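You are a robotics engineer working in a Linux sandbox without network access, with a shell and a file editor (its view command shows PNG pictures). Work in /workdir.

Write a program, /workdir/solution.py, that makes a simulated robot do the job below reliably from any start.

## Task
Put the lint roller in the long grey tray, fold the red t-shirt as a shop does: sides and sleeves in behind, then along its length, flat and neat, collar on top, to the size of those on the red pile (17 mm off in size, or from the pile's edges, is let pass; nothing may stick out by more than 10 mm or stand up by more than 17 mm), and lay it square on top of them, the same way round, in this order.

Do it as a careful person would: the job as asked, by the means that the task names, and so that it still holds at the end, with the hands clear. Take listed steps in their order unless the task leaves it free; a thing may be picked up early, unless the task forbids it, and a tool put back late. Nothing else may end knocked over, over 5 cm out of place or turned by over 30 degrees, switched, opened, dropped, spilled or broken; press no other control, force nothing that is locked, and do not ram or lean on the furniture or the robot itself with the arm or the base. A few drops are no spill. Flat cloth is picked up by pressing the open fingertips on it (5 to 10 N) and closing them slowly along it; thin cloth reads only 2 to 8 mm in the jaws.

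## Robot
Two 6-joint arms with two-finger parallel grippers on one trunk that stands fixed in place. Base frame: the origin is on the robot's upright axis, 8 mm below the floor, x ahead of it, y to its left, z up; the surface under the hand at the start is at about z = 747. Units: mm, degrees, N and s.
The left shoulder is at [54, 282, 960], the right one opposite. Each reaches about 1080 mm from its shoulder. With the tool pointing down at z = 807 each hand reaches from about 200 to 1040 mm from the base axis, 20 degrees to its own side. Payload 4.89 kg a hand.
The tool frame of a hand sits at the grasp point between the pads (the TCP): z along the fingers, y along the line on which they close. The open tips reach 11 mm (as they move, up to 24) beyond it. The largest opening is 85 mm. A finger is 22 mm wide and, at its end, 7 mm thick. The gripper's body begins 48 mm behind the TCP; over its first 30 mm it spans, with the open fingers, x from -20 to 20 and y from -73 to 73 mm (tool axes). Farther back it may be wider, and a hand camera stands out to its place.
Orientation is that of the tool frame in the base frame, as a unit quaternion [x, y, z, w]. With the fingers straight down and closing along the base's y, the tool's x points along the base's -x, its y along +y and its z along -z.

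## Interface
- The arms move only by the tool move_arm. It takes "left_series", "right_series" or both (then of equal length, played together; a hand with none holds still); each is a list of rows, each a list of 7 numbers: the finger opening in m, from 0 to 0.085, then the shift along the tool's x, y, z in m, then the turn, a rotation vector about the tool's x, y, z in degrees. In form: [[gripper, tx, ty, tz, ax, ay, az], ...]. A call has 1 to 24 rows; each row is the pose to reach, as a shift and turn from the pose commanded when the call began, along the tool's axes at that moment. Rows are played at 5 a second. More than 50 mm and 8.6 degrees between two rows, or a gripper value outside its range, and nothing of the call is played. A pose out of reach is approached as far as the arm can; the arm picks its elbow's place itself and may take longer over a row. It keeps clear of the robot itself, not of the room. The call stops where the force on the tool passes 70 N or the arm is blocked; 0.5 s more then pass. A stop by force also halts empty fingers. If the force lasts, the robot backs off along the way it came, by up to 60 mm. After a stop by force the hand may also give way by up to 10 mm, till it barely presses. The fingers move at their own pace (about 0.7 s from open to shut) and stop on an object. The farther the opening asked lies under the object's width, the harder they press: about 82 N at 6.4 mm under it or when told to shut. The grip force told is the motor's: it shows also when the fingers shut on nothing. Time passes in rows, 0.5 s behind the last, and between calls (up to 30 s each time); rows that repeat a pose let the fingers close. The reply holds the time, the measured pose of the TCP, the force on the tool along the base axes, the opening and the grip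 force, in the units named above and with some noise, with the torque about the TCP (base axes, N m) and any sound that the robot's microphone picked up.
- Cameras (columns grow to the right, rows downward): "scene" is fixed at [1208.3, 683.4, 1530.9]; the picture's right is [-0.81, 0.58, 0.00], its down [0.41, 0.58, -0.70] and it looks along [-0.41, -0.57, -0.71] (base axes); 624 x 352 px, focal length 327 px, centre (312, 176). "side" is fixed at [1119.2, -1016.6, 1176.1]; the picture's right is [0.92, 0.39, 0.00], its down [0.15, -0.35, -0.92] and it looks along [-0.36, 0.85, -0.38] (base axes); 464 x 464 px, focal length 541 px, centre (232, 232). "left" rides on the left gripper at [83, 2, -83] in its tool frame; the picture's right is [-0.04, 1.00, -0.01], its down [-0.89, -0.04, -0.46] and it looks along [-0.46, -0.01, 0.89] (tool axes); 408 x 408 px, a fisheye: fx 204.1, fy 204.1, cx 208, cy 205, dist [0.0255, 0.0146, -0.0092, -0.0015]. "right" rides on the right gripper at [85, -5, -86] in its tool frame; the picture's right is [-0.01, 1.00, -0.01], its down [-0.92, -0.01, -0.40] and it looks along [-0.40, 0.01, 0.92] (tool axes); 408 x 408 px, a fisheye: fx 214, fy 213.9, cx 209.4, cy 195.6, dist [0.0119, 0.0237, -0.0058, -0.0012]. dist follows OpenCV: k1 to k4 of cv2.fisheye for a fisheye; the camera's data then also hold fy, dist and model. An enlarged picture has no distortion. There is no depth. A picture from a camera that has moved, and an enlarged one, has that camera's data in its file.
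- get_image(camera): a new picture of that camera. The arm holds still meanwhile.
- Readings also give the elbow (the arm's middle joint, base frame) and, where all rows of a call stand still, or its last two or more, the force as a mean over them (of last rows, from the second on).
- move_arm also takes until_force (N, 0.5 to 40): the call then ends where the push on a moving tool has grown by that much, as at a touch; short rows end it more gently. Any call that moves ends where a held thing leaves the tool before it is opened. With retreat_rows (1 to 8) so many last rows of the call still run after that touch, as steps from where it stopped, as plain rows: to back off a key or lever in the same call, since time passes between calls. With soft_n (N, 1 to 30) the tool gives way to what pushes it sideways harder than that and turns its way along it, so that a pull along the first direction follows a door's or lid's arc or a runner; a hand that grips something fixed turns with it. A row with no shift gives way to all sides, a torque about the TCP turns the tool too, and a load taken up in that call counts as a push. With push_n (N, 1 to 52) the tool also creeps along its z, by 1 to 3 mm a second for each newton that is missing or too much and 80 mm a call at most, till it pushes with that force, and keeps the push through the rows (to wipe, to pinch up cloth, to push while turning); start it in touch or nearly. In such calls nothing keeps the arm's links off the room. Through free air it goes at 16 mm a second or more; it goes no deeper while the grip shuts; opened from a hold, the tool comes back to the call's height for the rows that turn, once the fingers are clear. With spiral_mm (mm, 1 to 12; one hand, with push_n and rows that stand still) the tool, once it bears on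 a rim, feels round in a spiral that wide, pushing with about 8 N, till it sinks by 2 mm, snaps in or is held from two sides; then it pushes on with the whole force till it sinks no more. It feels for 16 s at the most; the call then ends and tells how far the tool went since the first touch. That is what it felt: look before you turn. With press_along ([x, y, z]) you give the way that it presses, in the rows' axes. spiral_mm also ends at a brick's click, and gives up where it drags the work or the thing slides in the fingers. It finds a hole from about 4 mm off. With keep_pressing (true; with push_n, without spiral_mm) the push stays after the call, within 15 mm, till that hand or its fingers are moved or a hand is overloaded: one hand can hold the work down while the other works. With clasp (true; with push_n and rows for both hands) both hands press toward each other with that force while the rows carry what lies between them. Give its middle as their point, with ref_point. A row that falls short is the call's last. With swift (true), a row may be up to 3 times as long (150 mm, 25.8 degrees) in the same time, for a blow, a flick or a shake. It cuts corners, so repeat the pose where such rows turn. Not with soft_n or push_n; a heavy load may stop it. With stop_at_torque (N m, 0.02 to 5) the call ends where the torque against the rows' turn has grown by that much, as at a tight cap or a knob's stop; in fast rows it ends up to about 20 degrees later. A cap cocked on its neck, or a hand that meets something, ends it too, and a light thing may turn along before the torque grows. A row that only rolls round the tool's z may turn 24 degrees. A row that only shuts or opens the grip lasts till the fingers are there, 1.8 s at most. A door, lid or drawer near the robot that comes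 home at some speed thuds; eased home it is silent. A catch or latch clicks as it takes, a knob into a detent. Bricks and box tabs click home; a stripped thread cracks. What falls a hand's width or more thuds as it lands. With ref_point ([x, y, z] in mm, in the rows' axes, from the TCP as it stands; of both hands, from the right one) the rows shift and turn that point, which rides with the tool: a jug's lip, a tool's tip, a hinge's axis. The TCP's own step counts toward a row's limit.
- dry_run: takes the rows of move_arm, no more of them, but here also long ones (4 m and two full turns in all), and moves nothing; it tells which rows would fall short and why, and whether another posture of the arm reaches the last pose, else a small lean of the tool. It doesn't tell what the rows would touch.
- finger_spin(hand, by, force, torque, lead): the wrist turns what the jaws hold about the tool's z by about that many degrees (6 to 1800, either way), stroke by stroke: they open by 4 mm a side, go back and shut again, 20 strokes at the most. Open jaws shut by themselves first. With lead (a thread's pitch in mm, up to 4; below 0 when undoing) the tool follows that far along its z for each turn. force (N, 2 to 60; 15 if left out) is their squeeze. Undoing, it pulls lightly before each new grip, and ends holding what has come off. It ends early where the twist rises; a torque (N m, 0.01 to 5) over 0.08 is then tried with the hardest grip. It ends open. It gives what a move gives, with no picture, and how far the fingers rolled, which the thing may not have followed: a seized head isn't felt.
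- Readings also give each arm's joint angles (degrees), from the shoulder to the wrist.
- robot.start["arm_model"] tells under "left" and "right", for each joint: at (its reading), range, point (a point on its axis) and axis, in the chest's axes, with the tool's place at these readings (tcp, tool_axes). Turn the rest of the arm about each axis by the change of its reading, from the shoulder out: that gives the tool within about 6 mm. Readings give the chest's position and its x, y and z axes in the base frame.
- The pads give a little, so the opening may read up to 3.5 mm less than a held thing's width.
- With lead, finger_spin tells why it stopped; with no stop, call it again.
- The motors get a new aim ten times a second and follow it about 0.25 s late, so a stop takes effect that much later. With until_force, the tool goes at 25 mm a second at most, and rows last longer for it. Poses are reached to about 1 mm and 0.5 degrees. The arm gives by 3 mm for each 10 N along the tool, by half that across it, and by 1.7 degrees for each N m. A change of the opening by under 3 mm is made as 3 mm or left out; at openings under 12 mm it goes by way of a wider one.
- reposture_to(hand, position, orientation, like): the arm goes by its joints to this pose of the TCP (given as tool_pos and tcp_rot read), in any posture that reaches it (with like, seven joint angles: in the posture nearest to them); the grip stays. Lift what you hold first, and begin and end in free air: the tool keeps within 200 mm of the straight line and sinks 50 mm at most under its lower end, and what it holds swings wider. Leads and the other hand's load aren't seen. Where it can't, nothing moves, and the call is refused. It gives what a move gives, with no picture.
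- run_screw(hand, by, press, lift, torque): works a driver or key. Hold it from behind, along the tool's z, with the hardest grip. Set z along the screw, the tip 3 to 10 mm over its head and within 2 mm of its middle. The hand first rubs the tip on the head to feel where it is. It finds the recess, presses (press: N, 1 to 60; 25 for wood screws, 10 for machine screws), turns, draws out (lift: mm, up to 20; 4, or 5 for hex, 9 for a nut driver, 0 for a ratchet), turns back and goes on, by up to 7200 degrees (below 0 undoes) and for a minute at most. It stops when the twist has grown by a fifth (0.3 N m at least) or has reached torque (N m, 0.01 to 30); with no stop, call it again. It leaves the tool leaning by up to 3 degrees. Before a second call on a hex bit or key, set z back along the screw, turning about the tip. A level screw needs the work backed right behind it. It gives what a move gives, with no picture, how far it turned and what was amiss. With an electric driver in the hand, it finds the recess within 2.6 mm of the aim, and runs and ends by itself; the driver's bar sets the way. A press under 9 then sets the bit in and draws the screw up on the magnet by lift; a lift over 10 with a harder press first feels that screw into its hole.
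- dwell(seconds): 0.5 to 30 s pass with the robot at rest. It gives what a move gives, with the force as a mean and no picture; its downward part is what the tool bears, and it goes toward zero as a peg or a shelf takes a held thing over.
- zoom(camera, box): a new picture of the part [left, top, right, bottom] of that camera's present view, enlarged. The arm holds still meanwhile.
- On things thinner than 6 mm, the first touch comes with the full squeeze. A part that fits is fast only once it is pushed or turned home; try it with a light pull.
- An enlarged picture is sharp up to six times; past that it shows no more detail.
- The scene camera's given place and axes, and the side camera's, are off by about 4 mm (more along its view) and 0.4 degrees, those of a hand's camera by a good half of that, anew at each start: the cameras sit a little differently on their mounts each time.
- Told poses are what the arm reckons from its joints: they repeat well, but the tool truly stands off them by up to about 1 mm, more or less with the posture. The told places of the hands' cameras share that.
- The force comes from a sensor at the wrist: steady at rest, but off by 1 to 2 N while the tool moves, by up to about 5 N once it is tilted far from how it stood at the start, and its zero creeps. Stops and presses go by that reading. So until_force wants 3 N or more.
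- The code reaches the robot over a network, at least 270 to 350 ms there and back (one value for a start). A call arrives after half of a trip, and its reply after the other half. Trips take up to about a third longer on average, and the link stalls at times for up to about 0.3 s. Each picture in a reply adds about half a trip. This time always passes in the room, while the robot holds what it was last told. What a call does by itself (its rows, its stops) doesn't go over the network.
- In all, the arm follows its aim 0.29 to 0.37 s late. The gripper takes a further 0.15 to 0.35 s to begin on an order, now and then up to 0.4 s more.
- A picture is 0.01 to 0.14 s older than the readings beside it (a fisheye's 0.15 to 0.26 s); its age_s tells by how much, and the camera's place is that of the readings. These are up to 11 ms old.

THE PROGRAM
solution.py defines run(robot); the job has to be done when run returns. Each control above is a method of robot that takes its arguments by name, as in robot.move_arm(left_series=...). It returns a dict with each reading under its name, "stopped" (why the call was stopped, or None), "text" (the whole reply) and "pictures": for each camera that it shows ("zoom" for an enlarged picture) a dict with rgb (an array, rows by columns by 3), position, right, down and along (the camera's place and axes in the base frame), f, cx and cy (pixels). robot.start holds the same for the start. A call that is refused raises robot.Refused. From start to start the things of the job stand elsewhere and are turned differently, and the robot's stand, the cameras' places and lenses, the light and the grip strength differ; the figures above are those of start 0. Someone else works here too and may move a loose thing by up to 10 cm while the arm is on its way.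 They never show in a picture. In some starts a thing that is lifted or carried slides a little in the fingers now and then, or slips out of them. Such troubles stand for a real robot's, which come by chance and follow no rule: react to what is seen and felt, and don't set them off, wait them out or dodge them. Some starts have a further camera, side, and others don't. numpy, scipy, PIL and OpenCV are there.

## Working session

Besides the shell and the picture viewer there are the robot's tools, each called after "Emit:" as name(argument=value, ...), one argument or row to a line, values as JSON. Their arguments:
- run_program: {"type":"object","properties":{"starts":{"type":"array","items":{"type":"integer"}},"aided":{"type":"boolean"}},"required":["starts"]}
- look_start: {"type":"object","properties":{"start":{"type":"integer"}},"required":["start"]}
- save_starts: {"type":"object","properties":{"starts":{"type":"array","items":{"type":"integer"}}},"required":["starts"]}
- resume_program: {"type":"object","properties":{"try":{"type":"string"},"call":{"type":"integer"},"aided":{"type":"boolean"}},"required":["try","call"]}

Start 0 reads:
t: 0.0
left_tool_pos: [651.2, 259.5, 1012.6]
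left_tcp_rot: [-0.001, 1.0, -0.001, 0.0]
left_ft_force: [0.0, 0.0, 0.0]
left_torque: [0.0, 0.0, 0.0]
left_finger_gap: 85.3
left_grasp_force: 0.0
left_joint angles: [2.5, 16.7, 0.0, 90.0, 106.7, 89.9, 2.6]
left_elbow: [181.9, 408.2, 1366.9]
right_tool_pos: [567.7, -271.0, 1004.0]
right_tcp_rot: [0.0, 1.0, 0.0, 0.0]
right_ft_force: [0.0, 0.0, 0.0]
right_torque: [0.0, 0.0, 0.0]
right_finger_gap: 85.3
right_grasp_force: 0.0
right_joint angles: [1.7, 6.0, 0.0, 104.4, 110.4, 90.0, 1.7]
right_elbow: [104.1, -412.1, 1383.0]
chest position: [-0.1, -0.1, 960.0]
chest axes: [[1.0, 0.0, 0.0], [0.0, 1.0, 0.0], [0.0, 0.0, 1.0]]
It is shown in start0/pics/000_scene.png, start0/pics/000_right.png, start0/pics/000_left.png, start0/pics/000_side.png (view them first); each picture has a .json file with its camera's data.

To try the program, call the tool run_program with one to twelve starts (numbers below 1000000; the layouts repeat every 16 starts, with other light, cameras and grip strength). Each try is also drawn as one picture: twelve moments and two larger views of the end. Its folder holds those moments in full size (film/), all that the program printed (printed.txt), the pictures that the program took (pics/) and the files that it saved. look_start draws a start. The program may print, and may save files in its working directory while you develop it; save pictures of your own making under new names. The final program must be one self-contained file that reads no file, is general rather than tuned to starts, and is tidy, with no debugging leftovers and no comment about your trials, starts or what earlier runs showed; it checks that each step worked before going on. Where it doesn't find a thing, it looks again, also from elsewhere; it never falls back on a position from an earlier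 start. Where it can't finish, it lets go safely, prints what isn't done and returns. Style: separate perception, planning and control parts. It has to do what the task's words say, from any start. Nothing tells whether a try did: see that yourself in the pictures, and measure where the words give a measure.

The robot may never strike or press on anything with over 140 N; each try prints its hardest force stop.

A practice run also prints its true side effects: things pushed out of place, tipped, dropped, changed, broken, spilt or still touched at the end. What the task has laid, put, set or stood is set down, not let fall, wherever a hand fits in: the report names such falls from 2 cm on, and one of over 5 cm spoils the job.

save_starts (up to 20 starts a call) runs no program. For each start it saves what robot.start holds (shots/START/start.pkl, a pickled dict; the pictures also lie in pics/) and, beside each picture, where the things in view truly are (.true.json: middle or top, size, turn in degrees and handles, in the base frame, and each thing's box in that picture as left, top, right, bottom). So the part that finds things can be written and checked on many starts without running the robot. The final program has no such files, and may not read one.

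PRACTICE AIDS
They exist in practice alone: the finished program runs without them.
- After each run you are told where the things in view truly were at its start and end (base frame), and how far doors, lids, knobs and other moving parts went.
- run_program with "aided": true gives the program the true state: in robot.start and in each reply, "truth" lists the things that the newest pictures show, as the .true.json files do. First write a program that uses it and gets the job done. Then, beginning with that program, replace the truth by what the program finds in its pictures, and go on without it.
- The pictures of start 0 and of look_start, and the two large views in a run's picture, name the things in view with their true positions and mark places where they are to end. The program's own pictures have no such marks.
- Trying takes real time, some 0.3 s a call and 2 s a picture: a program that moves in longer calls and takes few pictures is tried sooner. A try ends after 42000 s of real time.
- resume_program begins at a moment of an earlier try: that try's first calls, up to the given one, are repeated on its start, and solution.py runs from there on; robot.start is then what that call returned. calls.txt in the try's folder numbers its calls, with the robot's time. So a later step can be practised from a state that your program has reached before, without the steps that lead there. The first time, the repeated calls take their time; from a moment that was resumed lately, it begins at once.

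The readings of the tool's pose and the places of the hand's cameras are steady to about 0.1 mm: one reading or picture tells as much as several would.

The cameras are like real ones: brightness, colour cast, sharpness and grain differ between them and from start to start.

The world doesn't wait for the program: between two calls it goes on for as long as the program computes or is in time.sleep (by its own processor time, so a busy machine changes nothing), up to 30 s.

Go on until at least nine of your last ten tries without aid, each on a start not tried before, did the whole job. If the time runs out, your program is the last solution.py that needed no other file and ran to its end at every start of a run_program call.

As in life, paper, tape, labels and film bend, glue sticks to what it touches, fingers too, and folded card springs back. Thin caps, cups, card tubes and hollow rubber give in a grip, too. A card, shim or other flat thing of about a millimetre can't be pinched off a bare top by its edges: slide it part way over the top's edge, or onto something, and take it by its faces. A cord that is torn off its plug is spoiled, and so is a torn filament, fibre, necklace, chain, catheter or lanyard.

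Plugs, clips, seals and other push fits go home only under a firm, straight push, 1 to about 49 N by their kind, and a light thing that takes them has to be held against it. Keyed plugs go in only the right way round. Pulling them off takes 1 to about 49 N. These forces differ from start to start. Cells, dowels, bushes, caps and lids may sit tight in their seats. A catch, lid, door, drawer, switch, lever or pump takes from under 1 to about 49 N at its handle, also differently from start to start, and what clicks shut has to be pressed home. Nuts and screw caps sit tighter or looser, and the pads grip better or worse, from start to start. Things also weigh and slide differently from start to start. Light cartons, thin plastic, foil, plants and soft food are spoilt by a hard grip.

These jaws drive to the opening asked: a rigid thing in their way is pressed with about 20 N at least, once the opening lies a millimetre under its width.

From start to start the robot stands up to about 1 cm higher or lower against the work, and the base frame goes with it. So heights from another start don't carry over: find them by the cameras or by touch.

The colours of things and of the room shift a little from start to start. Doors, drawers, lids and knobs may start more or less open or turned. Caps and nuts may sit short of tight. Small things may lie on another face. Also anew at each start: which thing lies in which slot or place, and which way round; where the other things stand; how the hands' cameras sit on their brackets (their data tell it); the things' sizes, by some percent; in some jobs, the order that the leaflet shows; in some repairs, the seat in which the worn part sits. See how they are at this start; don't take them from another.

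```bash
cd /workdir && ls -laR . | head -50 && cat start0/pics/*.json && nproc && free -g && python3 -V
```

```text
.:
total 16
drwxr-xr-x  4 agent agent 4096 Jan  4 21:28 .
drwxr-xr-x 22 root  root  4096 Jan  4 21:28 ..
drwxr-xr-x  2 agent agent 4096 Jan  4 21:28 pics
drwxr-xr-x  3 agent agent 4096 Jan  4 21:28 start0

./pics:
total 8
drwxr-xr-x 2 agent agent 4096 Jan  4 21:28 .
drwxr-xr-x 4 agent agent 4096 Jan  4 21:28 ..

./start0:
total 12
drwxr-xr-x 3 agent agent 4096 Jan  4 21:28 .
drwxr-xr-x 4 agent agent 4096 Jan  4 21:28 ..
drwxr-xr-x 2 agent agent 4096 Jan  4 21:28 pics

./start0/pics:
total 1092
drwxr-xr-x 2 agent agent   4096 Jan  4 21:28 .
drwxr-xr-x 3 agent agent   4096 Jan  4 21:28 ..
-rw-r--r-- 1 agent agent    270 Jan  1  1970 000_left.json
-rw-r--r-- 1 agent agent 197401 Jan  1  1970 000_left.png
-rw-r--r-- 1 agent agent    270 Jan  1  1970 000_right.json
-rw-r--r-- 1 agent agent 213078 Jan  1  1970 000_right.png
-rw-r--r-- 1 agent agent    196 Jan  1  1970 000_scene.json
-rw-r--r-- 1 agent agent 324626 Jan  1  1970 000_scene.png
-rw-r--r-- 1 agent agent    196 Jan  1  1970 000_side.json
-rw-r--r-- 1 agent agent 347839 Jan  1  1970 000_side.png
{"position": [568.8, 262.0, 1095.6], "right": [0.0377, 0.9993, 0.0108], "down": [0.8871, -0.0384, 0.46], "along": [0.46, -0.0077, -0.8879], "f": 204.1, "cx": 208.0, "cy": 205.0, "fy": 204.1, "dist": [0.0255, 0.0146, -0.0092, -0.0015], "model": "fisheye", "age_s": 0.239}{"position": [482.4, -276.6, 1090.9], "right": [0.0088, 0.9999, 0.011], "down": [0.9165, -0.0125, 0.4], "along": [0.4001, 0.0065, -0.9165], "f": 214.0, "cx": 209.4, "cy": 195.6, "fy": 213.9, "dist": [0.0119, 0.0237, -0.0058, -0.0012], "model": "fisheye", "age_s": 0.188}{"position": [1208.3, 683.4, 1530.9], "right": [-0.8143, 0.5805, 0.0], "down":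 [0.4142, 0.581, -0.7007], "along": [-0.4067, -0.5705, -0.7135], "f": 327.3, "cx": 312.0, "cy": 176.0, "age_s": 0.078}{"position": [1119.2, -1016.6, 1176.1], "right": [0.92, 0.3918, 0.0], "down": [0.1505, -0.3535, -0.9233], "along": [-0.3618, 0.8494, -0.3842], "f": 541.1, "cx": 232.0, "cy": 232.0, "age_s": 0.093}2
               total        used        free      shared  buff/cache   available
Mem:               3           0           3           0           0           3
Swap:              0           0           0
Python 3.13.15
```

View /workdir/start0/pics/000_scene.png

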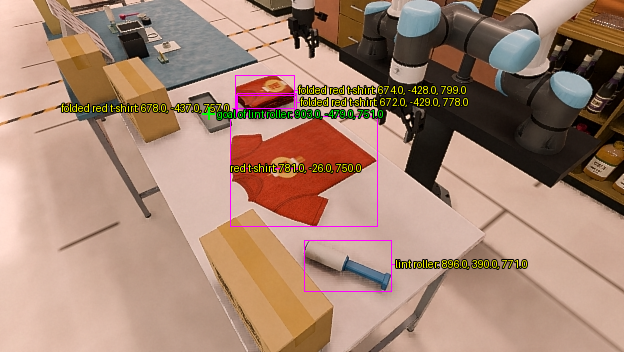

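View /workdir/start0/pics/000_right.png

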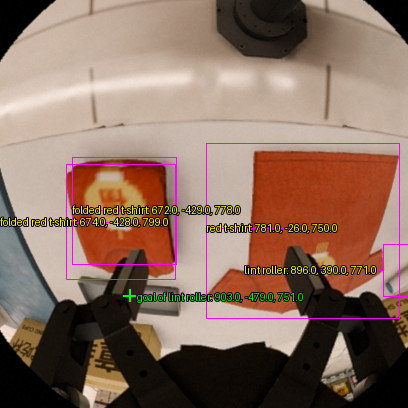

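View /workdir/start0/pics/000_left.png

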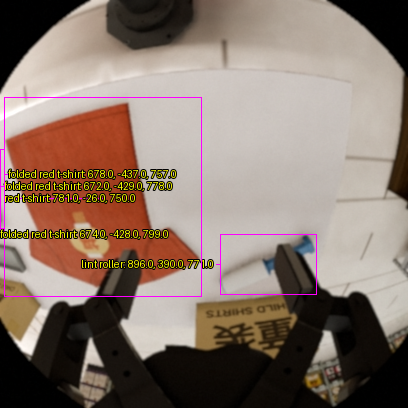

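View /workdir/start0/pics/000_side.png

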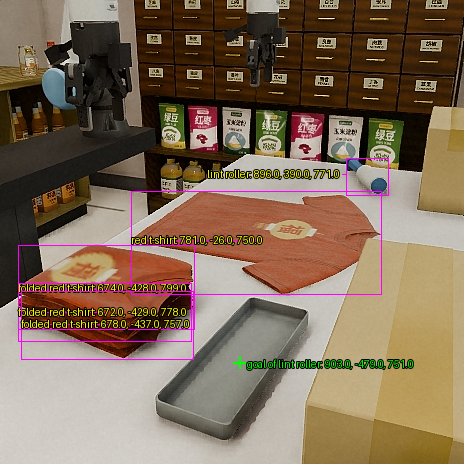

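Emit:
save_starts(
  starts=[0,1,2,3,4,5,6,7,8,9,10,11,12,13,14,15,16,17,18,19],
)

```text
shots/0: start.pkl, pics/000_scene.true.json, pics/000_right.true.json, pics/000_left.true.json, pics/000_side.true.json
shots/1: start.pkl, pics/000_scene.true.json, pics/000_right.true.json, pics/000_left.true.json, pics/000_side.true.json
shots/2: start.pkl, pics/000_scene.true.json, pics/000_right.true.json, pics/000_left.true.json, pics/000_side.true.json
shots/3: start.pkl, pics/000_scene.true.json, pics/000_right.true.json, pics/000_left.true.json, pics/000_side.true.json
shots/4: start.pkl, pics/000_scene.true.json, pics/000_right.true.json, pics/000_left.true.json, pics/000_side.true.json
shots/5: start.pkl, pics/000_scene.true.json, pics/000_right.true.json, pics/000_left.true.json, pics/000_side.true.json
shots/6: start.pkl, pics/000_scene.true.json, pics/000_right.true.json, pics/000_left.true.json, pics/000_side.true.json
shots/7: start.pkl, pics/000_scene.true.json, pics/000_right.true.json, pics/000_left.true.json, pics/000_side.true.json
shots/8: start.pkl, pics/000_scene.true.json, pics/000_right.true.json, pics/000_left.true.json, pics/000_side.true.json
shots/9: start.pkl, pics/000_scene.true.json, pics/000_right.true.json, pics/000_left.true.json, pics/000_side.true.json
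shots/10: start.pkl, pics/000_scene.true.json, pics/000_right.true.json, pics/000_left.true.json, pics/000_side.true.json
shots/11: start.pkl, pics/000_scene.true.json, pics/000_right.true.json, pics/000_left.true.json, pics/000_side.true.json
shots/12: start.pkl, pics/000_scene.true.json, pics/000_right.true.json, pics/000_left.true.json, pics/000_side.true.json
shots/13: start.pkl, pics/000_scene.true.json, pics/000_right.true.json, pics/000_left.true.json, pics/000_side.true.json
shots/14: start.pkl, pics/000_scene.true.json, pics/000_right.true.json, pics/000_left.true.json, pics/000_side.true.json
shots/15: start.pkl, pics/000_scene.true.json, pics/000_right.true.json, pics/000_left.true.json, pics/000_side.true.json
shots/16: start.pkl, pics/000_scene.true.json, pics/000_right.true.json, pics/000_left.true.json, pics/000_side.true.json
shots/17: start.pkl, pics/000_scene.true.json, pics/000_right.true.json, pics/000_left.true.json, pics/000_side.true.json
shots/18: start.pkl, pics/000_scene.true.json, pics/000_right.true.json, pics/000_left.true.json, pics/000_side.true.json
shots/19: start.pkl, pics/000_scene.true.json, pics/000_right.true.json, pics/000_left.true.json, pics/000_side.true.json
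```

```bash
cd /workdir && ls shots/0 shots/0/pics && cat shots/0/pics/000_scene.true.json && echo && python3 -c "
import pickle
s=pickle.load(open('shots/0/start.pkl','rb'))
for k,v in s.items():
    if k=='pictures':
        for c,p in v.items(): print(c,{a:(b.shape if a=='rgb' else b) for a,b in p.items()})
    else: print(k,':',v)
"; pip list 2>/dev/null
```

```text
shots/0:
pics
start.pkl

shots/0/pics:
000_left.json
000_left.png
000_left.true.json
000_right.json
000_right.png
000_right.true.json
000_scene.json
000_scene.png
000_scene.true.json
000_side.json
000_side.png
000_side.true.json
{"time_s": 0.0, "things": [{"name": "lint roller", "centre": [896.0, 390.0, 771.0], "size": [46.0, 222.0, 46.0], "yaw": -151.0, "tilt": 0, "foot_top_z": [747.0, 794.0], "box": [304, 240, 391, 291]}, {"name": "roller tray", "top": [903.0, -479.0, 751.0], "size": [256.0, 90.0], "yaw": -93.0}, {"name": "red t-shirt", "centre": [781.0, -26.0, 750.0], "corners": [[889.0, 229.0, 750.0], [545.0, 134.0, 749.0], [554.0, -199.0, 750.0], [902.0, -276.0, 750.0]], "top_z": 756.0, "own_corners": [[545.0, 134.0, 749.0], [554.0, -199.0, 750.0], [902.0, -276.0, 750.0], [889.0, 229.0, 750.0]], "lies_open": 1.0, "neck": [984.0, -21.0, 749.0], "box": [230, 116, 377, 226]}, {"name": "folded red t-shirt", "centre": [674.0, -428.0, 799.0], "size": [189.0, 229.0, 21.0], "yaw": -92.0, "tilt": 0, "foot_top_z": [789.0, 810.0], "box": [235, 75, 294, 108]}, {"name": "folded red t-shirt", "centre": [672.0, -429.0, 778.0], "size": [189.0, 229.0, 21.0], "yaw": -91.0, "tilt": 0, "foot_top_z": [766.0, 791.0], "box": [237, 93, 296, 112]}, {"name": "folded red t-shirt", "centre": [678.0, -437.0, 757.0], "size": [189.0, 229.0, 21.0], "yaw": -93.0, "tilt": 0, "foot_top_z": [745.0, 770.0], "box": [236, 95, 294, 116]}]}
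stopped : None
text : t: 0.0
left_tool_pos: [651.2, 259.5, 1012.6]
left_tcp_rot: [-0.001, 1.0, -0.001, 0.0]
left_ft_force: [0.0, 0.0, 0.0]
left_torque: [0.0, 0.0, 0.0]
left_finger_gap: 85.3
left_grasp_force: 0.0
left_joint angles: [2.5, 16.7, 0.0, 90.0, 106.7, 89.9, 2.6]
left_elbow: [181.9, 408.2, 1366.9]
right_tool_pos: [567.7, -271.0, 1004.0]
right_tcp_rot: [0.0, 1.0, 0.0, 0.0]
right_ft_force: [0.0, 0.0, 0.0]
right_torque: [0.0, 0.0, 0.0]
right_finger_gap: 85.3
right_grasp_force: 0.0
right_joint angles: [1.7, 6.0, 0.0, 104.4, 110.4, 90.0, 1.7]
right_elbow: [104.1, -412.1, 1383.0]
chest position: [-0.1, -0.1, 960.0]
chest axes: [[1.0, 0.0, 0.0], [0.0, 1.0, 0.0], [0.0, 0.0, 1.0]]
t : 0.0
left_tool_pos : [651.2, 259.5, 1012.6]
left_tcp_rot : [-0.001, 1.0, -0.001, 0.0]
left_ft_force : [0.0, 0.0, 0.0]
left_torque : [0.0, 0.0, 0.0]
left_finger_gap : 85.3
left_grasp_force : 0.0
left_joint angles : [2.5, 16.7, 0.0, 90.0, 106.7, 89.9, 2.6]
left_elbow : [181.9, 408.2, 1366.9]
right_tool_pos : [567.7, -271.0, 1004.0]
right_tcp_rot : [0.0, 1.0, 0.0, 0.0]
right_ft_force : [0.0, 0.0, 0.0]
right_torque : [0.0, 0.0, 0.0]
right_finger_gap : 85.3
right_grasp_force : 0.0
right_joint angles : [1.7, 6.0, 0.0, 104.4, 110.4, 90.0, 1.7]
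right_elbow : [104.1, -412.1, 1383.0]
chest position : [-0.1, -0.1, 960.0]
chest axes : [[1.0, 0.0, 0.0], [0.0, 1.0, 0.0], [0.0, 0.0, 1.0]]
scene {'position': array([1208.3,  683.4, 1530.9]), 'right': array([-0.8143,  0.5805,  0.    ]), 'down': array([ 0.4142,  0.581 , -0.7007]), 'along': array([-0.4067, -0.5705, -0.7135]), 'f': 327.3, 'cx': 312.0, 'cy': 176.0, 'age_s': 0.078, 'rgb': (352, 624, 3)}
right {'position': array([ 482.4, -276.6, 1090.9]), 'right': array([0.0088, 0.9999, 0.011 ]), 'down': array([ 0.9165, -0.0125,  0.4   ]), 'along': array([ 0.4001,  0.0065, -0.9165]), 'f': 214.0, 'cx': 209.4, 'cy': 195.6, 'fy': 213.9, 'dist': array([ 0.0119,  0.0237, -0.0058, -0.0012]), 'model': 'fisheye', 'age_s': 0.188, 'rgb': (408, 408, 3)}
left {'position': array([ 568.8,  262. , 1095.6]), 'right': array([0.0377, 0.9993, 0.0108]), 'down': array([ 0.8871, -0.0384,  0.46  ]), 'along': array([ 0.46  , -0.0077, -0.8879]), 'f': 204.1, 'cx': 208.0, 'cy': 205.0, 'fy': 204.1, 'dist': array([ 0.0255,  0.0146, -0.0092, -0.0015]), 'model': 'fisheye', 'age_s': 0.239, 'rgb': (408, 408, 3)}
side {'position': array([ 1119.2, -1016.6,  1176.1]), 'right': array([0.92  , 0.3918, 0.    ]), 'down': array([ 0.1505, -0.3535, -0.9233]), 'along': array([-0.3618,  0.8494, -0.3842]), 'f': 541.1, 'cx': 232.0, 'cy': 232.0, 'age_s': 0.093, 'rgb': (464, 464, 3)}
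arm_model : {'left': {'at': [2.51, 16.68, 0.0, 89.99, 106.7, 89.94, 2.63], 'range': [[-170.0, 170.0], [-95.0, 112.0], [0.0, 0.0], [2.0, 164.0], [-66.0, 273.0], [-170.0, 170.0], [-175.0, 175.0]], 'point': [[60.0, 420.0, 0.0], [54.0, 282.1, 0.0], [54.0, 282.1, 0.0], [181.6, 407.7, 407.1], [556.7, 391.3, 294.7], [551.2, 264.4, 294.7], [651.1, 259.9, 194.7]], 'axis': [[0.0, 0.0, -1.0], [0.0437, 0.999, 0.0], [0.0, 0.0, 0.0], [0.0437, 0.999, 0.0], [-0.0437, -0.999, 0.0], [0.999, -0.0437, 0.0005], [-0.0004, 0.0011, 1.0]], 'slides': [False, False, False, False, False, False, False], 'tcp': [651.2, 259.7, 52.7], 'tool_axes': [[-1.0, -0.0023, -0.0004], [-0.0023, 1.0, -0.0011], [0.0004, -0.0011, -1.0]]}, 'right': {'at': [1.68, 5.98, 0.0, 104.43, 110.44, 89.98, 1.69], 'range': [[-170.0, 170.0], [-95.0, 112.0], [0.0, 0.0], [2.0, 164.0], [-66.0, 273.0], [-170.0, 170.0], [-175.0, 175.0]], 'point': [[60.0, -420.0, 0.0], [55.9, -282.1, 0.0], [55.9, -282.1, 0.0], [104.1, -411.7, 422.7], [471.3, -400.9, 285.9], [467.6, -274.0, 285.9], [567.6, -271.0, 186.0]], 'axis': [[0.0, 0.0, 1.0], [-0.0294, 0.9996, 0.0], [0.0, 0.0, 0.0], [-0.0294, 0.9996, 0.0], [0.0294, -0.9996, 0.0], [-0.9996, -0.0294, -0.0003], [0.0003, 0.0004, -1.0]], 'slides': [False, False, False, False, False, False, False], 'tcp': [567.6, -270.9, 43.9], 'tool_axes': [[-1.0, 0.0001, -0.0003], [0.0001, 1.0, 0.0004], [0.0003, 0.0004, -1.0]]}}
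```

```bash
cd /workdir && mkdir -p dev && cat > dev/mont.py <<'E'
import pickle,numpy as np,cv2,sys
def mont(ims,n):
    h=max(i.shape[0] for i in ims);w=max(i.shape[1] for i in ims)
    r=(len(ims)+n-1)//n
    o=np.zeros((r*h,n*w,3),np.uint8)
    for k,i in enumerate(ims):
        if i.ndim==2: i=np.dstack([i]*3)
        o[k//n*h:k//n*h+i.shape[0],k%n*w:k%n*w+i.shape[1]]=i
    return o
if __name__=='__main__':
    for part,rg in enumerate([range(0,9),range(9,18)]):
        ims=[]
        for s in rg:
            d=pickle.load(open(f'shots/{s}/start.pkl','rb'))
            im=d['pictures']['scene']['rgb'].copy()
            cv2.putText(im,str(s),(5,25),0,0.9,(0,255,0),2)
            ims.append(im)
        cv2.imwrite(f'dev/scenes{part}.png',mont(ims,3)[...,::-1])
E
python3 dev/mont.py
```

```text
(no output)
```

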